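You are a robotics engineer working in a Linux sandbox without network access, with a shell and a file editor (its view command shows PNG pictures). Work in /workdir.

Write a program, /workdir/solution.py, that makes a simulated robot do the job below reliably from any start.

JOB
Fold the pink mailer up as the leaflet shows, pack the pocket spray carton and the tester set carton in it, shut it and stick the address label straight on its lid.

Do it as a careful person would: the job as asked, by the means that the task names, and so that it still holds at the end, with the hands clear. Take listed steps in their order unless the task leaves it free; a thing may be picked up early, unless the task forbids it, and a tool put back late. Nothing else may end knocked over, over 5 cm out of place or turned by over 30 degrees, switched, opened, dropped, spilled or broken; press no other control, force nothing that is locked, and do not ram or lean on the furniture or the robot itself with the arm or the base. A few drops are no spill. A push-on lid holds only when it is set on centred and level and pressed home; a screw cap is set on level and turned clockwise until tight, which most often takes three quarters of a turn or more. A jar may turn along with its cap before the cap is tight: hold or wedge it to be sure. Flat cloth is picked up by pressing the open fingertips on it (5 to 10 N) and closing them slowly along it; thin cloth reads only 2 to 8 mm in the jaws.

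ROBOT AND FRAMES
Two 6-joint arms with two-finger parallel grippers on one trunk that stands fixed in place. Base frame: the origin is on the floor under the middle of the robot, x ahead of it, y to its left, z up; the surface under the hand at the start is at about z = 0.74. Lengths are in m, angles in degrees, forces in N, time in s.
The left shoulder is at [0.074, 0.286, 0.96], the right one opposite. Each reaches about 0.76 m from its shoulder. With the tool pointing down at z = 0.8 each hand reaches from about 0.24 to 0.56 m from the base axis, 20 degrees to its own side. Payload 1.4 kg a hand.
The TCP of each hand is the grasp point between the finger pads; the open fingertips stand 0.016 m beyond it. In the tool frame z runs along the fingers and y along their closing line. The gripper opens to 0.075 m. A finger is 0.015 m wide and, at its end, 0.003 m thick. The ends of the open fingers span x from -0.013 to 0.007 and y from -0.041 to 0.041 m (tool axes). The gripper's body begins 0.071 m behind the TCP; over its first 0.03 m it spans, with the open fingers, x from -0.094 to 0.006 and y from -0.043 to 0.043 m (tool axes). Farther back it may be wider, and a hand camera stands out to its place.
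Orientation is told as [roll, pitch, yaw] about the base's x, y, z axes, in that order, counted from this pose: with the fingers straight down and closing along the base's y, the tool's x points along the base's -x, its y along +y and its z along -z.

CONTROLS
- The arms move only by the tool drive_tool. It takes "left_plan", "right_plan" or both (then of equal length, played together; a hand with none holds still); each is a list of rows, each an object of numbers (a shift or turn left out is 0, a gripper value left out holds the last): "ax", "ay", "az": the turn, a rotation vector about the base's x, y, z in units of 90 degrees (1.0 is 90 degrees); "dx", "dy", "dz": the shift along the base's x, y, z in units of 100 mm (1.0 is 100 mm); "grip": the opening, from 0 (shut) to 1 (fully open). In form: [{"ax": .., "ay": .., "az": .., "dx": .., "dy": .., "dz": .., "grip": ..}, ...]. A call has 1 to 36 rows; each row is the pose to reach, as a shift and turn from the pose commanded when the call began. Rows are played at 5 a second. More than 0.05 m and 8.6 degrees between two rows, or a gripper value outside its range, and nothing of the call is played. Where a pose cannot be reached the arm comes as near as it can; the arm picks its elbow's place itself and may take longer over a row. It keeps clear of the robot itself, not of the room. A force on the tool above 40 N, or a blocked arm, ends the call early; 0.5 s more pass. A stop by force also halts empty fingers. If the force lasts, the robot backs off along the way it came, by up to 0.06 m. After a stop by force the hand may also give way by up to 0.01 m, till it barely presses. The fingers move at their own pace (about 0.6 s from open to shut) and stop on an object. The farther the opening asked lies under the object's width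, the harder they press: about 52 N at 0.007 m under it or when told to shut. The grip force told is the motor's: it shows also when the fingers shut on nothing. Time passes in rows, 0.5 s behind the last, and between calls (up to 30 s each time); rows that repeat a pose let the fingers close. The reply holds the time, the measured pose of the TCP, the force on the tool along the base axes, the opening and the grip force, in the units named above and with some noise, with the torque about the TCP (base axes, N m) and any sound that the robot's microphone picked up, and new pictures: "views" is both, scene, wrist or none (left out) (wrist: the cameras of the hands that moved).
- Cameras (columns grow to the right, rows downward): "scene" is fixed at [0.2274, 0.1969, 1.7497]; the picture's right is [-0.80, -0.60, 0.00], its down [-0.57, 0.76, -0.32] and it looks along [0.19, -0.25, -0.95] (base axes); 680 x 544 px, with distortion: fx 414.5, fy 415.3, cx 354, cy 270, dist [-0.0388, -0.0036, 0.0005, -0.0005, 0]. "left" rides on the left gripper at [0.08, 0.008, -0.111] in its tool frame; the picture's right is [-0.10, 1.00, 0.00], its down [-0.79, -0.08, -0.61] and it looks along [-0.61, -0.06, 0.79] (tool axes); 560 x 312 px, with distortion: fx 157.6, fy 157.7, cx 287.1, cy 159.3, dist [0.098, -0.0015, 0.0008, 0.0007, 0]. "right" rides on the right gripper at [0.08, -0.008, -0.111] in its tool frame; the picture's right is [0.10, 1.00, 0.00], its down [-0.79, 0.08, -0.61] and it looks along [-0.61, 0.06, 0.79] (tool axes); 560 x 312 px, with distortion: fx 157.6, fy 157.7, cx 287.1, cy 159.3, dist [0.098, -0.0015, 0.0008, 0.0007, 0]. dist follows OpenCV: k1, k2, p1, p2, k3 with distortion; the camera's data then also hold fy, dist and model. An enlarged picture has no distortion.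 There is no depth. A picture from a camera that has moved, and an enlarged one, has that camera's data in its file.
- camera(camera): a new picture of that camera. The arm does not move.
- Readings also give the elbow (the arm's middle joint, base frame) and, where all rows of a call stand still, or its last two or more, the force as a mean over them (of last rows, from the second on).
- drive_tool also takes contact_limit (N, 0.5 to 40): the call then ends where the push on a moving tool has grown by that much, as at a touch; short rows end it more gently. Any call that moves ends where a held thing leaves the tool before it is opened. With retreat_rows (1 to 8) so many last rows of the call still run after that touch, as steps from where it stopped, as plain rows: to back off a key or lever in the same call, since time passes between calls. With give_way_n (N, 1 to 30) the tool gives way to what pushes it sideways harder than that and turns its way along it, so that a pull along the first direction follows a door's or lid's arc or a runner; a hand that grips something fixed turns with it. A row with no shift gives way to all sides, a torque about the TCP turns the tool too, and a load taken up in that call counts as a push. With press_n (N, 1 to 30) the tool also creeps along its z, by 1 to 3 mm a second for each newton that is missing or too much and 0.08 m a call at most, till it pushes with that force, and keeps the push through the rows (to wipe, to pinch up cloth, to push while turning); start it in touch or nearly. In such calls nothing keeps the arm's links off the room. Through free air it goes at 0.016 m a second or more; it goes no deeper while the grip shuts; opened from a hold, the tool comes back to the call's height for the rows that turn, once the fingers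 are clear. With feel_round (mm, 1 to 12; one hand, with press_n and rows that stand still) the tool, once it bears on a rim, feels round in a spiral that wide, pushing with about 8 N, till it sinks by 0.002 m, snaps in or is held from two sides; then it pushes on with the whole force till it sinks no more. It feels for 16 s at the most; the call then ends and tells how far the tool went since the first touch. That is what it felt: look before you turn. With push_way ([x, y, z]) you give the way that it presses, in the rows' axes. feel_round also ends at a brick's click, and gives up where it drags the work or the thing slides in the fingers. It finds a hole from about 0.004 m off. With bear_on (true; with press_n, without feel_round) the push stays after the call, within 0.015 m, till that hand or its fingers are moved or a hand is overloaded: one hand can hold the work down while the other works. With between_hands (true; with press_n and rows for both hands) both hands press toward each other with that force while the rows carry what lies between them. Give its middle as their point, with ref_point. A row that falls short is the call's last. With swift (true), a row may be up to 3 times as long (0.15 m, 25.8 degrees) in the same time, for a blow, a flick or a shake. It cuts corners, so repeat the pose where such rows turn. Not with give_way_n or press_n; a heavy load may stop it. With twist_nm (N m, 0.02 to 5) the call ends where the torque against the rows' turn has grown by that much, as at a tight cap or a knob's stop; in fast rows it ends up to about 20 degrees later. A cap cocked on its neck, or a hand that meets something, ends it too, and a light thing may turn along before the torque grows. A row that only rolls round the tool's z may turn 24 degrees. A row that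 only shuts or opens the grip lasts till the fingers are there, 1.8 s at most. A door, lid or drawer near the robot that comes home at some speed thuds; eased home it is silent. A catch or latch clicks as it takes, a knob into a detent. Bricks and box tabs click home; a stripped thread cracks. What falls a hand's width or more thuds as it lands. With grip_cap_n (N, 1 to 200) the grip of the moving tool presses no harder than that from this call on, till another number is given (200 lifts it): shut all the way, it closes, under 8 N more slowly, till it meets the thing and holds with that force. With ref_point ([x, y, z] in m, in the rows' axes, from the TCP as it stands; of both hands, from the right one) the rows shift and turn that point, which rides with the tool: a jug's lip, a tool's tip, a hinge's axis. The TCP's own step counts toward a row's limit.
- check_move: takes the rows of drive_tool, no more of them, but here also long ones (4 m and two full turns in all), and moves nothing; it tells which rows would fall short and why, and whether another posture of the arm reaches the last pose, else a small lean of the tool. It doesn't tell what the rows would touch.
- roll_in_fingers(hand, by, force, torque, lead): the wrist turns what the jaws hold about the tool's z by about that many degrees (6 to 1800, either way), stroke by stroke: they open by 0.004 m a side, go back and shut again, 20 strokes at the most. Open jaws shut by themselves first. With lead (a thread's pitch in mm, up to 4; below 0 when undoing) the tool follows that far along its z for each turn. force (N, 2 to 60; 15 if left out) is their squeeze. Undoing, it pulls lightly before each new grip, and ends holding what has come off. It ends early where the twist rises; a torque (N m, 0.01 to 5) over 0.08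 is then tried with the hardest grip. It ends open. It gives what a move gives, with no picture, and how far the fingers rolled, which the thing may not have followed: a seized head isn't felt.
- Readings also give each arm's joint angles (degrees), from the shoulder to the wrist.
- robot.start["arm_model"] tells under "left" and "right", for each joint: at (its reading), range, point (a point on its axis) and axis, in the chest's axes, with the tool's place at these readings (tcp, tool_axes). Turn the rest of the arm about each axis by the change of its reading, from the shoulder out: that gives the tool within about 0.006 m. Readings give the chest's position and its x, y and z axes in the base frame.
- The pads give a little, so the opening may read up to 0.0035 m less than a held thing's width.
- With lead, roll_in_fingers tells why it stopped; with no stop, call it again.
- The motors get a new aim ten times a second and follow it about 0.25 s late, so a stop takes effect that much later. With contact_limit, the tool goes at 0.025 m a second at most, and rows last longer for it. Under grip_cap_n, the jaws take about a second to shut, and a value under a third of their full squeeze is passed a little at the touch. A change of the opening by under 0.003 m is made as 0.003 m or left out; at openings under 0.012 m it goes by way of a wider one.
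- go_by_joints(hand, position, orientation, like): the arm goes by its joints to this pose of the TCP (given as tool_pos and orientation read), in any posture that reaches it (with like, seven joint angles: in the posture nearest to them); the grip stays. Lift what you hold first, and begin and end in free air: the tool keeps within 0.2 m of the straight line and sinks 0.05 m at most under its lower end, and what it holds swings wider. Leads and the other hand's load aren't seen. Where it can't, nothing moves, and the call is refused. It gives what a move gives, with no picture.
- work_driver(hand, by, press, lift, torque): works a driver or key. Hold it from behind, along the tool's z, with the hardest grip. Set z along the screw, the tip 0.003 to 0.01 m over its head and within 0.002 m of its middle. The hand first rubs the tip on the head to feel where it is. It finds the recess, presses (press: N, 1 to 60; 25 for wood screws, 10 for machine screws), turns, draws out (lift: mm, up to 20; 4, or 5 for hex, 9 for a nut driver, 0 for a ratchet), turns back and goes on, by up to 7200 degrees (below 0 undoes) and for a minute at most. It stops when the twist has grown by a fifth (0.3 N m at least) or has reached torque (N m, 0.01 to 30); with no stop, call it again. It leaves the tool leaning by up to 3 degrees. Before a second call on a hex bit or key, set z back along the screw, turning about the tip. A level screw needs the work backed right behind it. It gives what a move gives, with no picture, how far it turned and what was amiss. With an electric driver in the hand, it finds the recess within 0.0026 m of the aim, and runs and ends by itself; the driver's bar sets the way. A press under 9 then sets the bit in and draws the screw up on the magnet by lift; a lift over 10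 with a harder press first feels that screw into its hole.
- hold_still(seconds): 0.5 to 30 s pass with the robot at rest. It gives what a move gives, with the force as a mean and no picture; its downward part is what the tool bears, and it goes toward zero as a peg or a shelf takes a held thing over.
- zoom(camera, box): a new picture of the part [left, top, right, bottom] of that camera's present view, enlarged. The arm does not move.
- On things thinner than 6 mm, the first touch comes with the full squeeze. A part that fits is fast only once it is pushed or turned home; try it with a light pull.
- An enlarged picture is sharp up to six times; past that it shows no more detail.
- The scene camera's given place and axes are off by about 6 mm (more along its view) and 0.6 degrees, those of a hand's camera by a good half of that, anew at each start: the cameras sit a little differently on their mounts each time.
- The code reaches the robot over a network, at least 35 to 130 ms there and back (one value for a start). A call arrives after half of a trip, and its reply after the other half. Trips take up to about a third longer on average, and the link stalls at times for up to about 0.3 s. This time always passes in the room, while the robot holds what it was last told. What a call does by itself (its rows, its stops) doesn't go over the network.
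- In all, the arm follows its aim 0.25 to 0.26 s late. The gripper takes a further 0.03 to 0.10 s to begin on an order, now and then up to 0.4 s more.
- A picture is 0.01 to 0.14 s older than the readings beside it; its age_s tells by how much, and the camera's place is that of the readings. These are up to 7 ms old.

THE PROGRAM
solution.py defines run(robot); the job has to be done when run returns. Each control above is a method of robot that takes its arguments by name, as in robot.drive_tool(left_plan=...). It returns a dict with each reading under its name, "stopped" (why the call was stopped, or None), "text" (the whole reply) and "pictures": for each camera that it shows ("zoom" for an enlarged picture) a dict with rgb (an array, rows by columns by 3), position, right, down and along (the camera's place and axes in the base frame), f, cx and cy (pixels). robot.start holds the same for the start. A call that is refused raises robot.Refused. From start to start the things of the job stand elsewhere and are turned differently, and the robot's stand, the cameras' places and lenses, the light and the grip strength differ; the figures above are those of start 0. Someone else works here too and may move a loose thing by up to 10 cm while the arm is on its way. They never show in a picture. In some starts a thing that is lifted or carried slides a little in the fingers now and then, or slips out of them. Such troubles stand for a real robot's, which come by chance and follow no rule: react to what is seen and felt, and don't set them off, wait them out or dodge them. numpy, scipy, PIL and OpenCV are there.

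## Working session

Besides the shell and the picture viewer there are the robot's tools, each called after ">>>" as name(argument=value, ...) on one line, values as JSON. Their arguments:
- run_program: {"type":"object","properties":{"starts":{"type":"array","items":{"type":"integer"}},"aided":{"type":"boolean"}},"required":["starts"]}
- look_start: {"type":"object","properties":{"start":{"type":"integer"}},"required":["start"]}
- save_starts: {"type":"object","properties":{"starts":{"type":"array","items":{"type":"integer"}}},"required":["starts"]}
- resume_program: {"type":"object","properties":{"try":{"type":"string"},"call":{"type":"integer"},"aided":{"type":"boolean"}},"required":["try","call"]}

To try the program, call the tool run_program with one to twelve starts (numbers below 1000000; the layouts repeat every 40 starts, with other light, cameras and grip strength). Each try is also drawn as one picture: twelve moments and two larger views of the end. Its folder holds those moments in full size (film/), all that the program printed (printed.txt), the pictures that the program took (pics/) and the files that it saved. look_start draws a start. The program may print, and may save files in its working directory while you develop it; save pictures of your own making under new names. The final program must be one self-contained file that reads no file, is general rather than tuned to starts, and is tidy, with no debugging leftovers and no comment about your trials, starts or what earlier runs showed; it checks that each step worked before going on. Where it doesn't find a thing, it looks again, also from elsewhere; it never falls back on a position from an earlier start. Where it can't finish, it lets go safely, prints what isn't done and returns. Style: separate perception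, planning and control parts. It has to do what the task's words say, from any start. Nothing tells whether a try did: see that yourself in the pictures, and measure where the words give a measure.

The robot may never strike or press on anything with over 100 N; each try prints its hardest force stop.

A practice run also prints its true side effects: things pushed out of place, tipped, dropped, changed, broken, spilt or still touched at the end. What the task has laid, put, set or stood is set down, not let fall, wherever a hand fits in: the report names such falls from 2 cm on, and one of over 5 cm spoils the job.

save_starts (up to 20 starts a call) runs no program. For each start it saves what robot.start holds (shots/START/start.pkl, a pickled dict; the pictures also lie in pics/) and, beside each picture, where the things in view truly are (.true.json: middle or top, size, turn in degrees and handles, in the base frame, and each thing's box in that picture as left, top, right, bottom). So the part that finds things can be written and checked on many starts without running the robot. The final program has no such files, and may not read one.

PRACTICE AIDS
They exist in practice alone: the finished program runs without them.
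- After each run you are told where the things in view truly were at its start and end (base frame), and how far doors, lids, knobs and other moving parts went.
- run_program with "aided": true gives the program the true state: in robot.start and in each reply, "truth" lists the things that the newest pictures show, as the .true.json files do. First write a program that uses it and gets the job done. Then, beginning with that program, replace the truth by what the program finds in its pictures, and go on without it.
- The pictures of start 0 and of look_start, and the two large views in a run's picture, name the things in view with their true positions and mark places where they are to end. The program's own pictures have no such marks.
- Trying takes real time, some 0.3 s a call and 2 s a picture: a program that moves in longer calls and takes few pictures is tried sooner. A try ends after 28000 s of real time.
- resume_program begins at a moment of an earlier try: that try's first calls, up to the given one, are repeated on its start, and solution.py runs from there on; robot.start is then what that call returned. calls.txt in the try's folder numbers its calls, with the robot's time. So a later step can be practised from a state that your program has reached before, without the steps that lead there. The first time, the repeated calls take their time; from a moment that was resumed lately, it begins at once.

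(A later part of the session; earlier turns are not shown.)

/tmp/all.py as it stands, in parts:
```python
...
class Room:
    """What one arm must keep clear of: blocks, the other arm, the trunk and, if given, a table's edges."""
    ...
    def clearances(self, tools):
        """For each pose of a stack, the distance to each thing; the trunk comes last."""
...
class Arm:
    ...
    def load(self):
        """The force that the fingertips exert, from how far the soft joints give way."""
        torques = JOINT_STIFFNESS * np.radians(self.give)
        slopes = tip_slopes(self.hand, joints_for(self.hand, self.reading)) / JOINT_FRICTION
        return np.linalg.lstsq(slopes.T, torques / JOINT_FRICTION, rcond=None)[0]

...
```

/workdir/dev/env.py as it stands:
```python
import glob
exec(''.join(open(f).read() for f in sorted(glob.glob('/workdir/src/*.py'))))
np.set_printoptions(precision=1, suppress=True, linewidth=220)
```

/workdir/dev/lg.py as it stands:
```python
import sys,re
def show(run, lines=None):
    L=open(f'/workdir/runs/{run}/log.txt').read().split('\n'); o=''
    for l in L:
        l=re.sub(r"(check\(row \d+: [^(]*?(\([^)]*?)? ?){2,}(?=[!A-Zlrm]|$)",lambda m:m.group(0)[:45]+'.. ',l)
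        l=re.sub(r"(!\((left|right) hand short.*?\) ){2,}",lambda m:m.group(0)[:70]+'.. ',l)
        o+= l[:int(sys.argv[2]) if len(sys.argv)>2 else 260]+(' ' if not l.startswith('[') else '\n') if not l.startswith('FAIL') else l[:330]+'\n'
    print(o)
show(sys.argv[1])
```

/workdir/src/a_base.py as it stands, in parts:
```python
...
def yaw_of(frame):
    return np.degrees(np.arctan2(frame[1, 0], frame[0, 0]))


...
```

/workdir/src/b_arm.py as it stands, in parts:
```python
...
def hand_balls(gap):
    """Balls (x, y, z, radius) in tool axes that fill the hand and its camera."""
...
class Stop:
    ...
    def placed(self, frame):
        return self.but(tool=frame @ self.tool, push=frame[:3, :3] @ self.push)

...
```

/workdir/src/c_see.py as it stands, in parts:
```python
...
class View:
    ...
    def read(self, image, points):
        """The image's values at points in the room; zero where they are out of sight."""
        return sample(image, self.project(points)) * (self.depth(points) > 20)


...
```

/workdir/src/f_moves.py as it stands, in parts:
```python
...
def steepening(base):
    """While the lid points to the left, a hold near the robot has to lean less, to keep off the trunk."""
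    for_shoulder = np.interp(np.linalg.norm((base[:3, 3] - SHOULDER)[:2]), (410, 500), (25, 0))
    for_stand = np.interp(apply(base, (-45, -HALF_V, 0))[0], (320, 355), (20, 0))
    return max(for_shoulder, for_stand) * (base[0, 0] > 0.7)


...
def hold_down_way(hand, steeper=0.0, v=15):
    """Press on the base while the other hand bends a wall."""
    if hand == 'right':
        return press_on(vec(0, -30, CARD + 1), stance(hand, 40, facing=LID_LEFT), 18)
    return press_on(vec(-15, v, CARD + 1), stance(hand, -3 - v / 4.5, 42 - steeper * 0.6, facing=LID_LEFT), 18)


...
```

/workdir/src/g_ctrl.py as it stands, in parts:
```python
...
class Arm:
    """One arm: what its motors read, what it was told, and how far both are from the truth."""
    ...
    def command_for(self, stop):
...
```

>>> run_program(starts=[94,95,96,97,98,99,102,104], aided=true)

```text
start 94: the program ran to its end; ended at 494 s after 315 calls; force stops 0; side effects: order box is still touched; picture: runs/190_start94/film.png
truly, at the start (base frame, m): pink mailer middle [0.334, 0.058, 0.741], turned -158.0 degrees; pocket spray carton middle [0.261, 0.303, 0.749], turned -180.0 degrees; pink mailer inside top [0.336, 0.055, 0.742], turned -158.0 degrees; tester set carton middle [0.401, 0.308, 0.748], turned 153.0 degrees; address label middle [0.448, -0.277, 0.815], turned -82.0 degrees; pink mailer right back ear middle [0.265, -0.054, 0.741], turned to 0.0 degrees (shut 90.0, open 0.0); pink mailer right outer wall middle [0.226, 0.015, 0.741], turned to -0.0 degrees (shut 90.0, open 0.0); pink mailer right wall top middle [0.196, 0.003, 0.741], turned to -0.0 degrees (shut 90.0, open 0.0); pink mailer right inner wall middle [0.167, -0.008, 0.741], turned to -0.0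 degrees (shut 90.0, open 0.0); pink mailer right lid wing middle [0.302, -0.127, 0.741], turned to 0.0 degrees (shut 90.0, open 0.0); pink mailer back wall middle [0.364, -0.016, 0.741], turned to -0.0 degrees (shut 90.0, open 0.0); pink mailer right front ear middle [0.206, 0.092, 0.741], turned to -0.0 degrees (shut 90.0, open 0.0); pink mailer lid middle [0.393, -0.09, 0.741], turned to -0.0 degrees (shut 90.0, open 0.0); pink mailer front wall middle [0.304, 0.133, 0.741], turned to 0.0 degrees (shut 90.0, open 0.0); pink mailer tuck flap middle [0.422, -0.16, 0.741], turned to -0.0 degrees (shut 90.0, open 0.0); pink mailer left front ear middle [0.404, 0.171, 0.741], turned to -0.0 degrees (shut 90.0, open 0.0)
truly, at the end (base frame, m): pink mailer middle [0.352, 0.044, 0.741], turned 9.0 degrees; pocket spray carton middle [0.533, 0.286, 0.749], turned -121.0 degrees; pink mailer inside top [0.351, 0.048, 0.742], turned 9.0 degrees; tester set carton middle [0.253, 0.325, 0.748], turned -120.0 degrees; address label middle [0.448, -0.277, 0.815], turned -82.0 degrees; pink mailer back wall middle [0.343, 0.102, 0.77], turned to 76.4 degrees (shut 90.0, open 0.0); pink mailer front wall middle [0.365, -0.034, 0.744], turned to 6.4 degrees (shut 90.0, open 0.0); pink mailer left outer wall middle [0.237, 0.026, 0.741], turned to 0.2 degrees (shut 90.0, open 0.0); pink mailer left back ear middle [0.237, 0.085, 0.768], turned to -1.0 degrees (shut 90.0, open 0.0); pink mailer lid middle [0.34, 0.117, 0.847], turned to 3.7 degrees (shut 90.0, open 0.0); pink mailer left front ear middle [0.259, -0.05, 0.745], turned to 0.9 degrees (shut 90.0, open 0.0); pink mailer right back ear middle [0.448, 0.119, 0.768], turned to -1.0 degrees (shut 90.0, open 0.0); pink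 mailer left wall top middle [0.205, 0.021, 0.741], turned to 0.2 degrees (shut 90.0, open 0.0); pink mailer right outer wall middle [0.467, 0.063, 0.741], turned to 0.3 degrees (shut 90.0, open 0.0); pink mailer left lid wing middle [0.243, 0.101, 0.848], turned to 0.6 degrees (shut 90.0, open 0.0); pink mailer right front ear middle [0.47, -0.016, 0.744], turned to 0.3 degrees (shut 90.0, open 0.0)
truly, parts that move: pink mailer right back ear turns from 90 (shut) to 0 (open) degrees: 0 at the start, -7.3 to 0.6 on the way, -1 at the end; pink mailer right outer wall turns from 90 (shut) to 0 (open) degrees: -0 at the start, -0.1 to 0.7 on the way, 0.3 at the end; pink mailer right wall top turns from 90 (shut) to 0 (open) degrees: -0 at the start, -0 to 1 on the way, 0.7 at the end; pink mailer right inner wall turns from 90 (shut) to 0 (open) degrees: -0 at the start, -0 to -0 on the way, -0 at the end; pink mailer right lid wing turns from 90 (shut) to 0 (open) degrees: 0 at the start, 0 to 0.6 on the way, 0.5 at the end; pink mailer back wall turns from 90 (shut) to 0 (open) degrees: -0 at the start, -0.2 to 139.6 on the way, 76.4 at the end; pink mailer right front ear turns from 90 (shut) to 0 (open) degrees: -0 at the start, -0 to 0.3 on the way, 0.3 at the end; pink mailer lid turns from 90 (shut) to 0 (open) degrees: -0 at the start, -3.9 to 15.6 on the way, 3.7 at the end
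FAIL raise_front_wall: a hand was stopped on its way l<1,-2,0> r<-5,-1,1> !(left hand short: row 10 (row 10: BOdy; ) CLEAR@254(a hand was stopped on its way) B=76 F=6
FAIL raise_front_wall: a hand was stopped on its way CLEAR@263(a hand was stopped on its way) LOST CLEAR@269(a hand was stopped on its way) 
FAIL raise_front_wall: a hand was stopped on its way CLEAR@274(a hand was stopped on its way) LOST CLEAR@280(a hand was stopped on its way) 
GAVE UP in step 5: a hand was stopped on its way
END t=491 B76 be+-1 be--1 F6 fe+0 fe-1 i+-0 i-0 L4 o+0 o-0 t+1 t-0 T1 sp(217,211,-130)z9 te(-54,293,-129)z8 la(45,-332,-91)z75

start 95: the program ran to its end; ended at 1151 s after 582 calls; force stops 0; side effects: none; picture: runs/190_start95/film.png
truly, at the start (base frame, m): pink mailer middle [0.356, 0.013, 0.741], turned -105.0 degrees; pocket spray carton middle [0.317, 0.301, 0.749], turned 79.0 degrees; pink mailer inside top [0.36, 0.012, 0.742], turned -105.0 degrees; tester set carton middle [0.447, 0.301, 0.748], turned 22.0 degrees; address label middle [0.32, -0.312, 0.815], turned -104.0 degrees; pink mailer right front ear middle [0.253, -0.07, 0.741], turned to -0.0 degrees (shut 90.0, open 0.0); pink mailer left inner wall middle [0.402, 0.187, 0.741], turned to -0.0 degrees (shut 90.0, open 0.0); pink mailer right outer wall middle [0.326, -0.1, 0.741], turned to -0.0 degrees (shut 90.0, open 0.0); pink mailer left wall top middle [0.394, 0.156, 0.741], turned to -0.0 degrees (shut 90.0, open 0.0); pink mailer right wall top middle [0.318, -0.131, 0.741], turned to -0.0 degrees (shut 90.0, open 0.0); pink mailer right inner wall middle [0.31, -0.161, 0.741], turned to -0.0 degrees (shut 90.0, open 0.0); pink mailer left front ear middle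 [0.307, 0.136, 0.741], turned to -0.0 degrees (shut 90.0, open 0.0); pink mailer left outer wall middle [0.386, 0.125, 0.741], turned to -0.0 degrees (shut 90.0, open 0.0); pink mailer front wall middle [0.279, 0.033, 0.741], turned to 0.0 degrees (shut 90.0, open 0.0); pink mailer right back ear middle [0.405, -0.11, 0.741], turned to 0.0 degrees (shut 90.0, open 0.0); pink mailer left back ear middle [0.46, 0.096, 0.741], turned to 0.0 degrees (shut 90.0, open 0.0)
truly, at the end (base frame, m): pink mailer middle [0.406, -0.01, 0.741], turned -91.0 degrees; address label middle [0.406, -0.03, 0.799], turned -91.0 degrees; label feeder middle [0.361, -0.322, 0.777], turned -104.0 degrees; pink mailer right wall top middle [0.404, -0.094, 0.8], turned to 94.9 degrees (shut 90.0, open 0.0)
truly, parts that move: pink mailer right front ear turns from 90 (shut) to 0 (open) degrees: -0 at the start, -16.1 to 143.1 on the way, 89.4 at the end; pink mailer left inner wall turns from 90 (shut) to 0 (open) degrees: -0 at the start, -0 to 110.1 on the way, 95.7 at the end; pink mailer right outer wall turns from 90 (shut) to 0 (open) degrees: -0 at the start, -0.1 to 90.4 on the way, 89.6 at the end; pink mailer left wall top turns from 90 (shut) to 0 (open) degrees: -0 at the start, -0.1 to 90.2 on the way, 83.6 at the end; pink mailer right wall top turns from 90 (shut) to 0 (open) degrees: -0 at the start, -0 to 95.6 on the way, 94.9 at the end; pink mailer right inner wall turns from 90 (shut) to 0 (open) degrees: -0 at the start, -0 to 110 on the way, 84.3 at the end; pink mailer left front ear turns from 90 (shut) to 0 (open) degrees: -0 at the start, -16.1 to 136.3 on the way, 89.4 at the end; pink mailer left outer wall turns from 90 (shut) to 0 (open) degrees: -0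 at the start, -0 to 89.9 on the way, 89.6 at the end
END t=1150 i+84 i-96 t+95 t-84 sp(-0,13,-1)z11 te(-3,3,0)z29 la(20,0,0)z59

start 96: the program ran to its end; ended at 1182 s after 611 calls; force stops 0; side effects: none; picture: runs/190_start96/film.png
truly, at the start (base frame, m): pink mailer middle [0.407, -0.042, 0.741], turned -108.0 degrees; pocket spray carton middle [0.441, 0.219, 0.749], turned 39.0 degrees; pink mailer inside top [0.411, -0.043, 0.742], turned -108.0 degrees; tester set carton middle [0.56, 0.308, 0.748], turned -55.0 degrees; address label middle [0.454, -0.326, 0.815], turned -105.0 degrees; pink mailer right wall top middle [0.362, -0.183, 0.741], turned to -0.0 degrees (shut 90.0, open 0.0); pink mailer right outer wall middle [0.371, -0.152, 0.741], turned to -0.0 degrees (shut 90.0, open 0.0); pink mailer right inner wall middle [0.352, -0.213, 0.741], turned to -0.0 degrees (shut 90.0, open 0.0); pink mailer right front ear middle [0.299, -0.119, 0.741], turned to -0.0 degrees (shut 90.0, open 0.0); pink mailer right back ear middle [0.45, -0.167, 0.741], turned to 0.0 degrees (shut 90.0, open 0.0); pink mailer front wall middle [0.331, -0.017, 0.741], turned to 0.0 degrees (shut 90.0, open 0.0); pink mailer back wall middle [0.484, -0.066, 0.741], turned to -0.0 degrees (shut 90.0, open 0.0); pink mailer right lid wing middle [0.529, -0.185, 0.741], turned to 0.0 degrees (shut 90.0, open 0.0); label feeder middle [0.495, -0.337, 0.777], turned -105.0 degrees; pink mailer lid middle [0.559, -0.091, 0.741], turned to -0.0 degrees (shut 90.0, open 0.0); pink mailer left front ear middle [0.365, 0.084, 0.741], turned to -0.0 degrees (shut 90.0, open 0.0)
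truly, at the end (base frame, m): pink mailer middle [0.389, -0.004, 0.741], turned -91.0 degrees; address label middle [0.39, -0.025, 0.799], turned -92.0 degrees; label feeder middle [0.495, -0.337, 0.777], turned -105.0 degrees; pink mailer left wall top middle [0.391, 0.08, 0.8], turned to 85.8 degrees (shut 90.0, open 0.0)
truly, parts that move: pink mailer right wall top turns from 90 (shut) to 0 (open) degrees: -0 at the start, -0 to 95.7 on the way, 95.6 at the end; pink mailer right outer wall turns from 90 (shut) to 0 (open) degrees: -0 at the start, -0 to 90.4 on the way, 89.6 at the end; pink mailer right inner wall turns from 90 (shut) to 0 (open) degrees: -0 at the start, -0 to 102.6 on the way, 83.7 at the end; pink mailer right front ear turns from 90 (shut) to 0 (open) degrees: -0 at the start, -13.7 to 141.5 on the way, 89.4 at the end; pink mailer right back ear turns from 90 (shut) to 0 (open) degrees: 0 at the start, -6.7 to 143.3 on the way, 89.5 at the end; pink mailer front wall turns from 90 (shut) to 0 (open) degrees: 0 at the start, 0 to 142.8 on the way, 89.4 at the end; pink mailer back wall turns from 90 (shut) to 0 (open) degrees: -0 at the start, -0.1 to 139.4 on the way, 91 at the end; pink mailer right lid wing turns from 90 (shut) to 0 (open) degrees: 0 at the start, -1.5 to 166.9 on the way, 99 at the end
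END t=1181 i+84 t+96 t-86 sp(-3,14,-0)z11 te(-5,6,-0)z29 la(21,1,-1)z59

start 97: the program ran to its end; ended at 1145 s after 572 calls; force stops 0; side effects: none; picture: runs/190_start97/film.png
truly, at the start (base frame, m): pink mailer middle [0.33, -0.009, 0.741], turned -153.0 degrees; pocket spray carton middle [0.281, 0.172, 0.749], turned 77.0 degrees; pink mailer inside top [0.332, -0.013, 0.742], turned -153.0 degrees; tester set carton middle [0.472, 0.195, 0.748], turned 159.0 degrees; address label middle [0.412, -0.329, 0.815], turned -128.0 degrees; pink mailer right back ear middle [0.271, -0.128, 0.741], turned to 0.0 degrees (shut 90.0, open 0.0); pink mailer back wall middle [0.367, -0.081, 0.741], turned to -0.0 degrees (shut 90.0, open 0.0); pink mailer right lid wing middle [0.315, -0.197, 0.741], turned to 0.0 degrees (shut 90.0, open 0.0); pink mailer left front ear middle [0.389, 0.11, 0.741], turned to -0.0 degrees (shut 90.0, open 0.0); pink mailer right outer wall middle [0.226, -0.062, 0.741], turned to -0.0 degrees (shut 90.0, open 0.0); pink mailer lid middle [0.403, -0.151, 0.741], turned to -0.0 degrees (shut 90.0, open 0.0); pink mailer right wall top middle [0.198, -0.076, 0.741], turned to -0.0 degrees (shut 90.0, open 0.0); pink mailer front wall middle [0.294, 0.062, 0.741], turned to 0.0 degrees (shut 90.0, open 0.0); pink mailer right inner wall middle [0.17, -0.091, 0.741], turned to -0.0 degrees (shut 90.0, open 0.0); pink mailer left outer wall middle [0.434, 0.044, 0.741], turned to -0.0 degrees (shut 90.0, open 0.0); pink mailer tuck flap middle [0.437, -0.219, 0.741], turned to -0.0 degrees (shut 90.0, open 0.0)
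truly, at the end (base frame, m): pink mailer middle [0.402, -0.009, 0.741], turned -92.0 degrees; address label middle [0.404, -0.031, 0.799], turned -93.0 degrees; label feeder middle [0.446, -0.356, 0.777], turned -128.0 degrees; pink mailer left wall top middle [0.406, 0.076, 0.8], turned to 84.4 degrees (shut 90.0, open 0.0); pink mailer left front ear middle [0.377, 0.077, 0.769], turned to 89.4 degrees (shut 90.0, open 0.0)
truly, parts that move: pink mailer right back ear turns from 90 (shut) to 0 (open) degrees: 0 at the start, -7.4 to 137.5 on the way, 89.5 at the end; pink mailer back wall turns from 90 (shut) to 0 (open) degrees: -0 at the start, -0.1 to 139.7 on the way, 91 at the end; pink mailer right lid wing turns from 90 (shut) to 0 (open) degrees: 0 at the start, 0 to 164.3 on the way, 97.5 at the end; pink mailer left front ear turns from 90 (shut) to 0 (open) degrees: -0 at the start, -14.2 to 140.4 on the way, 89.4 at the end; pink mailer right outer wall turns from 90 (shut) to 0 (open) degrees: -0 at the start, -0 to 90.3 on the way, 89.5 at the end; pink mailer lid turns from 90 (shut) to 0 (open) degrees: -0 at the start, -14.1 to 91.5 on the way, 91.5 at the end; pink mailer right wall top turns from 90 (shut) to 0 (open) degrees: -0 at the start, -0 to 91.1 on the way, 90.8 at the end; pink mailer front wall turns from 90 (shut) to 0 (open) degrees: 0 at the start, 0 to 143 on the way, 89.3 at the end
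END t=1144 i-95 t-84 sp(-1,14,180)z11 te(-1,1,-179)z29 la(22,3,-1)z59

start 98: the program ran to its end; ended at 786 s after 418 calls; force stops 0; side effects: none; picture: runs/190_start98/film.png
truly, at the start (base frame, m): pink mailer middle [0.431, 0.048, 0.741], turned -116.0 degrees; pocket spray carton middle [0.38, 0.272, 0.749], turned -138.0 degrees; pink mailer inside top [0.434, 0.047, 0.742], turned -116.0 degrees; tester set carton middle [0.62, 0.22, 0.748], turned 113.0 degrees; address label middle [0.298, -0.241, 0.815], turned -87.0 degrees; pink mailer right front ear middle [0.313, -0.012, 0.741], turned to -0.0 degrees (shut 90.0, open 0.0); pink mailer left front ear middle [0.407, 0.179, 0.741], turned to -0.0 degrees (shut 90.0, open 0.0); pink mailer right inner wall middle [0.351, -0.113, 0.741], turned to -0.0 degrees (shut 90.0, open 0.0); pink mailer right wall top middle [0.365, -0.085, 0.741], turned to -0.0 degrees (shut 90.0, open 0.0); pink mailer right outer wall middle [0.379, -0.056, 0.741], turned to -0.0 degrees (shut 90.0, open 0.0); pink mailer front wall middle [0.359, 0.084, 0.741], turned to 0.0 degrees (shut 90.0, open 0.0); label feeder middle [0.341, -0.239, 0.777], turned -87.0 degrees; pink mailer left outer wall middle [0.482, 0.153, 0.741], turned to -0.0 degrees (shut 90.0, open 0.0); pink mailer left wall top middle [0.497, 0.182, 0.741], turned to -0.0 degrees (shut 90.0, open 0.0); pink mailer left inner wall middle [0.511, 0.21, 0.741], turned to -0.0 degrees (shut 90.0, open 0.0); pink mailer right back ear middle [0.454, -0.082, 0.741], turned to 0.0 degrees (shut 90.0, open 0.0)
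truly, at the end (base frame, m): pink mailer middle [0.427, 0.092, 0.741], turned -89.0 degrees; pocket spray carton middle [0.29, 0.306, 0.749], turned -178.0 degrees; pink mailer inside top [0.431, 0.092, 0.742], turned -89.0 degrees; tester set carton middle [0.261, 0.167, 0.748], turned 91.0 degrees; address label middle [0.298, -0.241, 0.815], turned -87.0 degrees; label feeder middle [0.341, -0.239, 0.777], turned -87.0 degrees; pink mailer left inner wall middle [0.425, 0.272, 0.741], turned to -0.0 degrees (shut 90.0, open 0.0); pink mailer left front ear middle [0.371, 0.198, 0.769], turned to -0.8 degrees (shut 90.0, open 0.0); pink mailer left wall top middle [0.425, 0.241, 0.741], turned to 0.0 degrees (shut 90.0, open 0.0); pink mailer left lid wing middle [0.488, 0.192, 0.85], turned to -0.0 degrees (shut 90.0, open 0.0); pink mailer left outer wall middle [0.426, 0.209, 0.741], turned to 0.1 degrees (shut 90.0, open 0.0); pink mailer left back ear middle [0.481, 0.199, 0.769], turned to -0.6 degrees (shut 90.0, open 0.0)
truly, parts that move: pink mailer right front ear turns from 90 (shut) to 0 (open) degrees: -0 at the start, -5.5 to 137.7 on the way, 81.2 at the end; pink mailer left front ear turns from 90 (shut) to 0 (open) degrees: -0 at the start, -5.5 to 0.6 on the way, -0.8 at the end; pink mailer right inner wall turns from 90 (shut) to 0 (open) degrees: -0 at the start, -0 to 132.1 on the way, 76.3 at the end; pink mailer right wall top turns from 90 (shut) to 0 (open) degrees: -0 at the start, -10.3 to 67.9 on the way, 25.3 at the end; pink mailer right outer wall turns from 90 (shut) to 0 (open) degrees: -0 at the start, -0.1 to 91.3 on the way, 52.1 at the end; pink mailer front wall turns from 90 (shut) to 0 (open) degrees: 0 at the start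, 0 to 138.8 on the way, 82.7 at the end; pink mailer left outer wall turns from 90 (shut) to 0 (open) degrees: -0 at the start, -0 to 0.3 on the way, 0.1 at the end; pink mailer left wall top turns from 90 (shut) to 0 (open) degrees: -0 at the start, -0 to 0.2 on the way, 0 at the end
FAIL roll_side_wall r: a side wall does not stay up r<0,-1,-0> m<1,0,-1 o+50/51 i+50/65> B=87 i+=65 o+=51 t+=38
FAIL roll_side_wall r: a side wall does not stay up CLEAR@337(a side wall does not stay up) l<0,-2,-0 i+50/65> r<0,-1,-0 i+50/65> m<1,-0,-1 o+50/51 t+50/20 i+50/76> B=89 i+=76 t+=20
FAIL roll_side_wall r: a side wall does not stay up CLEAR@372(a side wall does not stay up) l<-0,-1,-1 t+50/20 i+50/76> r<-0,-1,-0 t+50/20 i+50/76> m<-0,0,-0 o+50/52 t+50/25 i+50/76> B=86 L=8 t+=25
GAVE UP in step 9: a side wall does not stay up
END t=785 B82 be+84 be--1 F83 fe+81 fe--1 i+76 i--0 L5 o+52 o-0 t+25 t-0 T0 sp(-216,-133,-89)z9 te(-78,-165,180)z8 la(331,-135,2)z75

start 99: the program ran to its end; ended at 1122 s after 586 calls; force stops 0; side effects: none; picture: runs/190_start99/film.png
truly, at the start (base frame, m): pink mailer middle [0.458, 0.041, 0.741], turned -121.0 degrees; pocket spray carton middle [0.377, 0.347, 0.749], turned 168.0 degrees; pink mailer inside top [0.461, 0.039, 0.742], turned -121.0 degrees; tester set carton middle [0.584, 0.355, 0.748], turned -75.0 degrees; address label middle [0.38, -0.255, 0.815], turned -87.0 degrees; pink mailer right inner wall middle [0.365, -0.113, 0.741], turned to -0.0 degrees (shut 90.0, open 0.0); pink mailer right wall top middle [0.381, -0.087, 0.741], turned to -0.0 degrees (shut 90.0, open 0.0); pink mailer right outer wall middle [0.398, -0.059, 0.741], turned to -0.0 degrees (shut 90.0, open 0.0); pink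 mailer right front ear middle [0.335, -0.01, 0.741], turned to -0.0 degrees (shut 90.0, open 0.0); pink mailer left front ear middle [0.445, 0.173, 0.741], turned to -0.0 degrees (shut 90.0, open 0.0); label feeder middle [0.423, -0.253, 0.777], turned -87.0 degrees; pink mailer right back ear middle [0.47, -0.091, 0.741], turned to 0.0 degrees (shut 90.0, open 0.0); pink mailer front wall middle [0.389, 0.082, 0.741], turned to 0.0 degrees (shut 90.0, open 0.0); pink mailer left outer wall middle [0.517, 0.141, 0.741], turned to -0.0 degrees (shut 90.0, open 0.0); pink mailer left wall top middle [0.534, 0.168, 0.741], turned to -0.0 degrees (shut 90.0, open 0.0); pink mailer left inner wall middle [0.55, 0.195, 0.741], turned to -0.0 degrees (shut 90.0, open 0.0)
truly, at the end (base frame, m): pink mailer middle [0.379, -0.009, 0.741], turned -99.0 degrees; address label middle [0.378, -0.032, 0.799], turned -99.0 degrees; label feeder middle [0.423, -0.253, 0.777], turned -87.0 degrees; pink mailer right wall top middle [0.366, -0.093, 0.8], turned to 86.8 degrees (shut 90.0, open 0.0); pink mailer right outer wall middle [0.365, -0.096, 0.771], turned to 89.5 degrees (shut 90.0, open 0.0); pink mailer right front ear middle [0.337, -0.088, 0.769], turned to 89.4 degrees (shut 90.0, open 0.0); pink mailer right inner wall middle [0.366, -0.089, 0.772], turned to 92.5 degrees (shut 90.0, open 0.0); pink mailer right lid wing middle [0.368, -0.082, 0.776], turned to 99.0 degrees (shut 90.0, open 0.0)
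truly, parts that move: pink mailer right inner wall turns from 90 (shut) to 0 (open) degrees: -0 at the start, -0 to 109.1 on the way, 92.5 at the end; pink mailer right wall top turns from 90 (shut) to 0 (open) degrees: -0 at the start, -0.8 to 87.1 on the way, 86.8 at the end; pink mailer right outer wall turns from 90 (shut) to 0 (open) degrees: -0 at the start, -0.1 to 90.1 on the way, 89.5 at the end; pink mailer right front ear turns from 90 (shut) to 0 (open) degrees: -0 at the start, -9.1 to 135.8 on the way, 89.4 at the end; pink mailer left front ear turns from 90 (shut) to 0 (open) degrees: -0 at the start, -9.1 to 138.5 on the way, 89.4 at the end; pink mailer right back ear turns from 90 (shut) to 0 (open) degrees: 0 at the start, -2.6 to 150.8 on the way, 89.4 at the end; pink mailer front wall turns from 90 (shut) to 0 (open) degrees: 0 at the start, 0 to 140.6 on the way, 89.3 at the end; pink mailer left outer wall turns from 90 (shut) to 0 (open) degrees: -0 at the start, -0 to 90.4 on the way, 89.6 at the end
FAIL lock_side_wall r: a side wall does not lock r<-0,3,-0 F90/82 t+90/73 i+90/106> i+=100 t+=79
END t=1122 i-95 t-84 sp(-5,16,-178)z11 te(-7,11,-178)z29 la(23,3,0)z59

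start 102: the program ran to its end; ended at 1049 s after 548 calls; force stops 0; side effects: none; picture: runs/190_start102/film.png
truly, at the start (base frame, m): pink mailer middle [0.366, -0.153, 0.741], turned -18.0 degrees; pocket spray carton middle [0.289, 0.189, 0.749], turned 170.0 degrees; pink mailer inside top [0.368, -0.15, 0.742], turned -18.0 degrees; tester set carton middle [0.223, 0.081, 0.748], turned -145.0 degrees; address label middle [0.364, -0.381, 0.815], turned -114.0 degrees; pink mailer left lid wing middle [0.323, 0.03, 0.741], turned to 0.0 degrees (shut 90.0, open 0.0); pink mailer front wall middle [0.341, -0.229, 0.741], turned to -0.0 degrees (shut 90.0, open 0.0); label feeder middle [0.403, -0.399, 0.777], turned -114.0 degrees; pink mailer left back ear middle [0.29, -0.045, 0.741], turned to 0.0 degrees (shut 90.0, open 0.0); pink mailer right front ear middle [0.442, -0.262, 0.741], turned to -0.0 degrees (shut 90.0, open 0.0); pink mailer right outer wall middle [0.477, -0.19, 0.741], turned to -0.0 degrees (shut 90.0, open 0.0); pink mailer left front ear middle [0.24, -0.195, 0.741], turned to -0.0 degrees (shut 90.0, open 0.0); pink mailer left wall top middle [0.225, -0.107, 0.741], turned to -0.0 degrees (shut 90.0, open 0.0); pink mailer lid middle [0.417, -0.002, 0.741], turned to -0.0 degrees (shut 90.0, open 0.0); pink mailer left outer wall middle [0.256, -0.117, 0.741], turned to -0.0 degrees (shut 90.0, open 0.0); pink mailer left inner wall middle [0.196, -0.097, 0.741], turned to -0.0 degrees (shut 90.0, open 0.0)
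truly, at the end (base frame, m): pink mailer middle [0.397, -0.011, 0.741], turned -90.0 degrees; address label middle [0.398, -0.033, 0.799], turned -92.0 degrees; label feeder middle [0.403, -0.399, 0.777], turned -114.0 degrees; pink mailer right wall top middle [0.397, -0.096, 0.8], turned to 94.4 degrees (shut 90.0, open 0.0); pink mailer right front ear middle [0.368, -0.096, 0.769], turned to 89.4 degrees (shut 90.0, open 0.0)
truly, parts that move: pink mailer left lid wing turns from 90 (shut) to 0 (open) degrees: 0 at the start, 0 to 168.7 on the way, 99.8 at the end; pink mailer front wall turns from 90 (shut) to 0 (open) degrees: -0 at the start, -0 to 142.7 on the way, 89.4 at the end; pink mailer left back ear turns from 90 (shut) to 0 (open) degrees: 0 at the start, -5.7 to 141.8 on the way, 89.5 at the end; pink mailer right front ear turns from 90 (shut) to 0 (open) degrees: -0 at the start, -13.5 to 138.4 on the way, 89.4 at the end; pink mailer right outer wall turns from 90 (shut) to 0 (open) degrees: -0 at the start, -0 to 90.1 on the way, 89.6 at the end; pink mailer left front ear turns from 90 (shut) to 0 (open) degrees: -0 at the start, -13.5 to 139.8 on the way, 89.4 at the end; pink mailer left wall top turns from 90 (shut) to 0 (open) degrees: -0 at the start, -0 to 95.8 on the way, 84 at the end; pink mailer lid turns from 90 (shut) to 0 (open) degrees: -0 at the start, -14.1 to 91.5 on the way, 91.5 at the end
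END t=1049 i+85 i-95 t+94 t-84 sp(0,14,180)z11 te(-4,6,180)z29 la(22,1,-2)z59

start 104: the program ran to its end; ended at 1061 s after 555 calls; force stops 0; side effects: none; picture: runs/190_start104/film.png
truly, at the start (base frame, m): pink mailer middle [0.26, -0.013, 0.741], turned -85.0 degrees; pocket spray carton middle [0.276, 0.345, 0.749], turned 131.0 degrees; pink mailer inside top [0.264, -0.013, 0.742], turned -85.0 degrees; tester set carton middle [0.52, 0.22, 0.748], turned 4.0 degrees; address label middle [0.4, -0.334, 0.815], turned -60.0 degrees; pink mailer left inner wall middle [0.243, 0.166, 0.741], turned to -0.0 degrees (shut 90.0, open 0.0); pink mailer left wall top middle [0.246, 0.135, 0.741], turned to -0.0 degrees (shut 90.0, open 0.0); pink mailer left back ear middle [0.328, 0.1, 0.741], turned to 0.0 degrees (shut 90.0, open 0.0); pink mailer right outer wall middle [0.271, -0.129, 0.741], turned to -0.0 degrees (shut 90.0, open 0.0); pink mailer left outer wall middle [0.249, 0.103, 0.741], turned to -0.0 degrees (shut 90.0, open 0.0); pink mailer left lid wing middle [0.41, 0.1, 0.741], turned to 0.0 degrees (shut 90.0, open 0.0); pink mailer right front ear middle [0.192, -0.127, 0.741], turned to -0.0 degrees (shut 90.0, open 0.0); pink mailer right wall top middle [0.274, -0.161, 0.741], turned to -0.0 degrees (shut 90.0, open 0.0); pink mailer right back ear middle [0.349, -0.112, 0.741], turned to 0.0 degrees (shut 90.0, open 0.0); pink mailer front wall middle [0.18, -0.021, 0.741], turned to -0.0 degrees (shut 90.0, open 0.0); pink mailer back wall middle [0.34, -0.006, 0.741], turned to -0.0 degrees (shut 90.0, open 0.0)
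truly, at the end (base frame, m): pink mailer middle [0.376, -0.026, 0.741], turned -85.0 degrees; address label middle [0.379, -0.045, 0.799], turned -85.0 degrees; label feeder middle [0.438, -0.313, 0.777], turned -60.0 degrees; pink mailer right wall top middle [0.384, -0.11, 0.8], turned to 94.7 degrees (shut 90.0, open 0.0); pink mailer right front ear middle [0.355, -0.113, 0.769], turned to 89.4 degrees (shut 90.0, open 0.0); pink mailer right outer wall middle [0.384, -0.113, 0.771], turned to 89.6 degrees (shut 90.0, open 0.0); pink mailer right inner wall middle [0.384, -0.107, 0.771], turned to 84.5 degrees (shut 90.0, open 0.0); pink mailer right lid wing middle [0.383, -0.099, 0.776], turned to 101.3 degrees (shut 90.0, open 0.0)
truly, parts that move: pink mailer left inner wall turns from 90 (shut) to 0 (open) degrees: -0 at the start, -0 to 109.2 on the way, 94.9 at the end; pink mailer left wall top turns from 90 (shut) to 0 (open) degrees: -0 at the start, -0 to 98.9 on the way, 84.4 at the end; pink mailer left back ear turns from 90 (shut) to 0 (open) degrees: 0 at the start, -4.8 to 140.7 on the way, 89.5 at the end; pink mailer right outer wall turns from 90 (shut) to 0 (open) degrees: -0 at the start, -0.1 to 90.4 on the way, 89.6 at the end; pink mailer left outer wall turns from 90 (shut) to 0 (open) degrees: -0 at the start, -0 to 89.9 on the way, 89.6 at the end; pink mailer left lid wing turns from 90 (shut) to 0 (open) degrees: 0 at the start, -0.5 to 169.7 on the way, 100.6 at the end; pink mailer right front ear turns from 90 (shut) to 0 (open) degrees: -0 at the start, -12.9 to 143 on the way, 89.4 at the end; pink mailer right wall top turns from 90 (shut) to 0 (open) degrees: -0 at the start, -0 to 95.1 on the way, 94.7 at the end
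END t=1061 i+84 i-95 t+95 t-84 sp(-3,10,-178)z11 te(-1,2,1)z29 la(19,1,0)z59
```

```bash
cd /workdir && python dev/lg.py 190_start94 300 | head -3; sed -n 244,282p runs/190_start94/calls.txt | cut -d' ' -f1,2,4- | tr '\n' ';'; cat runs/190_start94/checks.txt 2>/dev/null | tail -3 | cut -c1-300; ls runs/190_start94/*.pkl | grep "/s"; sed -n 1,101p src/f_places.py
```

```text
calibrate  put_aside spray la<-2,3,0> sp<0,1,1> te<0,1,0> la<-2,3,0> sp<7,-2,0> sp<5,-3,1> sp<-3,-11,0>  put_aside tester te<9,-2,1> te<2,-8,-1>  lay_out_blank(368,45,6)  calibrate  [s3 192]
raise_back_wall r<-4,-2,0> l<-2,0,-0> m<-1,0,0 B80/81> B=81 L=3 [s4 224]
FAIL raise_front_wall: a hand was stopped on its way l<1,-2,0> r<-5,-1,1> !(left hand short: row 10 (row 10: BOdy; ) CLEAR@254(a hand was stopped on its way) B=76 F=6
244 442.8 drive_tool;245 445.4 drive_tool;246 446.1 check_move;247 450.1 drive_tool;248 452.7 drive_tool;249 454.4 drive_tool;250 456.1 drive_tool;251 457.7 drive_tool;252 459.5 drive_tool;253 461.1 drive_tool;254 462.7 drive_tool;255 462.8 zoom;256 463.8 drive_tool;257 465.2 drive_tool;258 466.6 drive_tool;259 467.4 check_move;260 467.8 check_move;261 471.7 drive_tool;262 472.5 check_move;263 473.6 check_move;264 473.8 zoom;265 474.7 drive_tool;266 475.6 check_move;267 476.7 check_move;268 477.6 check_move;269 477.9 camera;270 478.0 zoom;271 478.9 drive_tool;272 479.8 check_move;273 480.8 check_move;274 481.9 check_move;275 482.2 zoom;276 483.2 drive_tool;277 484.0 check_move;278 485.2 check_move;279 486.1 check_move;280 486.3 camera;281 486.4 zoom;282 487.4 drive_tool;runs/190_start94/s3.pkl
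runs/190_start94/s4.pkl


# ============================================================== planning: places on the table

FRONT_EARS_SPRUNG = {'front ear+': -15, 'front ear-': -15}
WALLS_UP = {'front': 88, 'back': 82, **FRONT_EARS_SPRUNG}
BASE_CORNERS = PANELS['base'].outline
BEST_SPOT = vec(400, -10)
HANDY_SPOT = vec(380, 280)


def side_folded(hand):
    side = [name + MARK[hand] for name in ('front ear', 'back ear', 'outer', 'top', 'inner')]
    return dict.fromkeys(['front', 'back', *side], 90)


TRAY = {**side_folded('right'), **side_folded('left')}
SHUT = {**TRAY, 'lid': 90, 'tuck': 90, 'wing+': 90, 'wing-': 90}


def thinned(balls, cell=16):
    return balls[np.unique(np.round(balls / cell), axis=0, return_index=True)[1]]


def shortfall(have, want, unit_of_cost):
    return (np.maximum(want - have, 0) / unit_of_cost) ** 2


def crowding(clearance):
    return shortfall(clearance, 22, 5) + shortfall(clearance, 11, 2)


def candidate_places(facing):
    return np.array([flat_pose(x, y, facing + yaw) for yaw in (0, -8, 8, -16, 16)
                     for x in range(315, 511, 15) for y in range(-180, 181, 15)])


class Stage:
    """The room that the mailer in one state and the hands' ways on it take up, in its axes."""

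    def __init__(self, facing, folds, ways, carried=BASE_CORNERS):
        self.facing, self.carried, self.tools = facing, carried, {}
        card = MAILER.points('edge', np.eye(4), folds)
        self.card, self.hands = thinned(np.c_[card, np.zeros(len(card))]), np.zeros((0, 4))
        for hand, way in ways.items():
            self.tools[hand] = np.array([stop.tool for stop in way])
            for stop in way:
                balls = np.vstack([GUARD_BALL, hand_balls(stop.gap)])
                self.hands = np.vstack([self.hands, np.c_[apply(stop.tool, balls[:, :3]), balls[:, 3]]])
        self.hands = thinned(self.hands)
        low = self.hands[(self.hands[:, 3] < GUARD_BALL[3]) & (self.hands[:, 2] - self.hands[:, 3] < 90)]
        self.balls = np.vstack([self.card, low])

    @staticmethod
    def clearance(block, bases, balls):
        return (block.distance(apply(bases, balls[:, :3])) - balls[:, 3]).min(-1, initial=500)

    def costs(self, bases, table, places):
        """How ill each of a stack of poses suits the stage, by cause."""
        costs = {'edge': shortfall(table.inset(apply(bases, self.carried)).min(-1), 12, 4),
                 'back': crowding(self.clearance(table, bases, self.card)),
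                 'trunk': shortfall(self.clearance(TRUNK, bases, self.hands), 22, 3)
                 + shortfall(self.clearance(TRUNK, bases, self.card), -15, 12)}
        for hand, tools in self.tools.items():
            costs[hand] = shortfall(joint_room(hand, bases[:, None] @ tools).min(-1), 12, 2.5)
        for name, place in places.items():
            near = crowding(self.clearance(thing_block(name, place), bases, self.balls))
            costs[name] = np.minimum(near, 14) if name in CARTONS else near
        return costs

    def rating(self, bases, table, places):
        """All costs together, with that of lying far from the middle or turned aside."""
        askew = wrap(np.degrees(np.arctan2(bases[:, 1, 0], bases[:, 0, 0])) - self.facing)
        return (sum(self.costs(bases, table, places).values()) + (askew / 8) ** 2
                + (np.linalg.norm(bases[:, :2, 3] - BEST_SPOT, axis=1) / 70) ** 2)

    def best_place(self, table, places):
        bases = candidate_places(self.facing)
        return bases[self.rating(bases, table, places).argmin()]

    def swept(self, bases):
        """The balls in the room that are low enough to meet a carton."""
        low = self.balls[self.balls[:, 2] - self.balls[:, 3] < 28]
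        return thinned(np.c_[apply(bases, low[:, :3]).reshape(-1, 3), np.tile(low[:, 3], len(bases))], 10)


def side_stage(hand):
    """One hand folds the ears and the double wall on its side while the other holds the mailer."""
    holder, (scoop, lifts) = OTHER[hand], scoop_way(hand)
    holds = holding_way(holder, 'front', WALLS_UP) + holding_way(holder, 'lid', WALLS_UP) * (hand == 'right')
    return Stage(LID_AWAY, {**WALLS_UP, **(side_folded('right') if hand == 'left' else {})}, {
        holder: holds + [holds[-1].moved(UP * lifts[0])],
        hand: ear_way(hand, 'front') + ear_way(hand, 'back') + scoop + roll_way(hand) + click_way(hand)})


def wall_stage():
    holding = [stop.moved((sway, 0, 0)) for stop in hold_down_way('left') for sway in (0, -14)]
    left = sum(prise_way(), []) + back_wall_way() + holding
    return Stage(LID_LEFT, {}, {'left': left, 'right': sum(front_wall_way(), hold_down_way('right'))},
                 np.vstack([BASE_CORNERS * (0.8, 1, 1), (0, TUCK_END + 5, 0)]))
```

View /workdir/runs/190_start94/snaps.png

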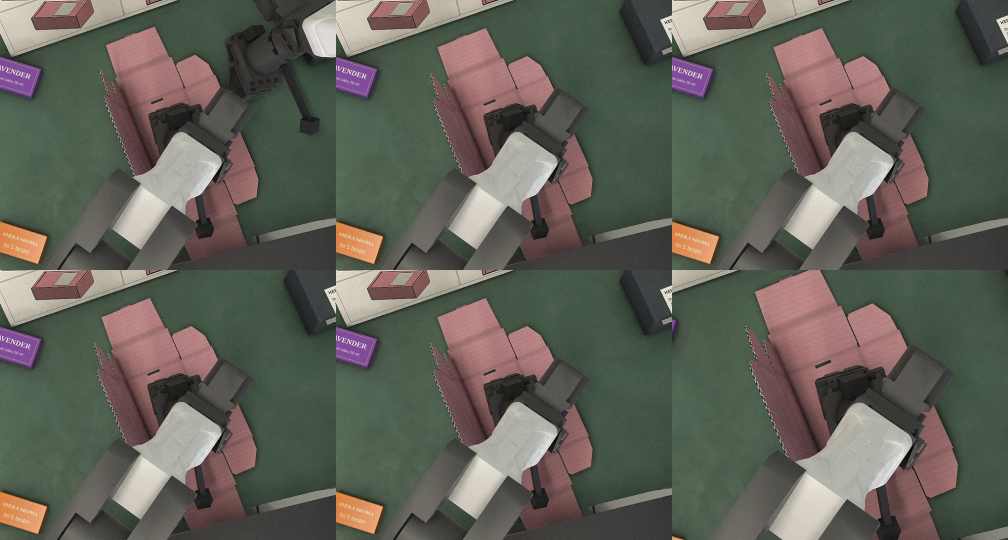

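```bash
cd /workdir && cat > /tmp/t.py <<'E'
exec(open('/workdir/dev/env.py').read())
import pickle,glob
for f in sorted(glob.glob('/workdir/runs/1[7-9]*/s4.pkl')):
    S=pickle.load(open(f,'rb')); b=S['job']['base']; a=Arm('left'); a.offsets=S['arms']['left']['offsets']; a.sag=S['arms']['left']['sag']
    log=[l for l in open(f[:-6]+'log.txt') if 'raise_front' in l][0]
    o=[]
    for more in (0,10,20,30):
        for v in (15,):
            c=a.command_for(hold_down_way('left',steepening(b)+more,v)[-1].placed(b))
            o.append(Room('left',hand_balls(0),[]).clearances(c[None]).min())
    if o[0]<45 or 'short' in log: print(f[14:-7],b[:2,3],round(yaw_of(b)),'steeper',round(steepening(b)),np.array(o),'SHORT' if 'short' in log else '', 'give',(c-hold_down_way('left',steepening(b)+30)[-1].placed(b).tool)[:3,3])
E
python /tmp/t.py
```

```text
177_start46 [408.3  -8.2] 2 steeper 10 [16.9 30.4 45.9 62.8]  give [-38.2  18.6 -49.7]
177_start50 [433.8 -16.1] 2 steeper 3 [40.1 48.8 61.5 78.1]  give [-44.9  38.6 -58.2]
177_start60 [400. -21.] 0 steeper 9 [14.2 26.9 41.9 58.5]  give [-32.5  33.1 -48.1]
183_start80 [420.4 -29.3] 3 steeper 3 [17.9 26.7 40.6 56.7]  give [-51.2  22.6 -55.2]
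183_start81 [401.7 -15.9] 0 steeper 10 [15.2 27.5 42.3 58.7]  give [-30.   18.6 -45.9]
183_start82 [411.8 -11.3] 15 steeper 8 [22.6 35.1 49.3 65. ]  give [-41.6  32.5 -48.5]
183_start83 [398.4 -51.2] -1 steeper 3 [10.6 19.5 33.5 49.6]  give [-41.9  49.4 -54.9]
183_start87 [442.4 -43.8] 2 steeper 0 [43.9 51.6 61.4 75.7]  give [-48.7  20.1 -60.4]
186_start80 [416.9 -39.9] 4 steeper 2 [15.2 23.9 37.3 53. ]  give [-50.2  23.4 -54.3]
186_start84 [391.    1.4] -1 steeper 15 [ 6.9 21.3 37.4 54.9]  give [-36.1  34.7 -43.7]
186_start89 [411.8  42.3] 13 steeper 18 [39.9 54.9 71.3 88.7]  give [-22.8  11.1 -45.9]
186_start91 [399.3 -43.4] 7 steeper 5 [15.9 27.9 41.9 57.3]  give [-31.3  38.  -62.2]
186_start92 [418.4   0.2] 4 steeper 9 [25.8 39.3 55.1 72.4]  give [-41.3  25.9 -51. ]
186_start93 [391.7  49.8] 18 steeper 23 [31.8 47.1 63.7 81.1]  give [-18.5  13.1 -38.9]
190_start102 [390.8 -80.8] -7 steeper 9 [ 6.1 14.9 27.9 43.7]  give [-40.1  28.  -59. ]
190_start104 [414.5  14.3] 7 steeper 12 [29.3 43.6 59.6 76.9]  give [-33.5  13.1 -49.8]
190_start94 [365.4  49. ] 8 steeper 25 [-7.6  7.5 23.9 41.4] SHORT give [-21.9   0.7 -34.8]
190_start95 [416.2 -11.5] 2 steeper 7 [23.9 34.7 49.5 66. ]  give [-37.2  20.7 -49.7]
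190_start96 [391.5   1.6] 0 steeper 15 [ 1.  15.5 31.7 49.3]  give [-43.   22.9 -46.5]
190_start97 [398.3 -55.5] 15 steeper 3 [ 7.  18.5 31.7 46.3]  give [-34.5  -7.2 -59.6]
```

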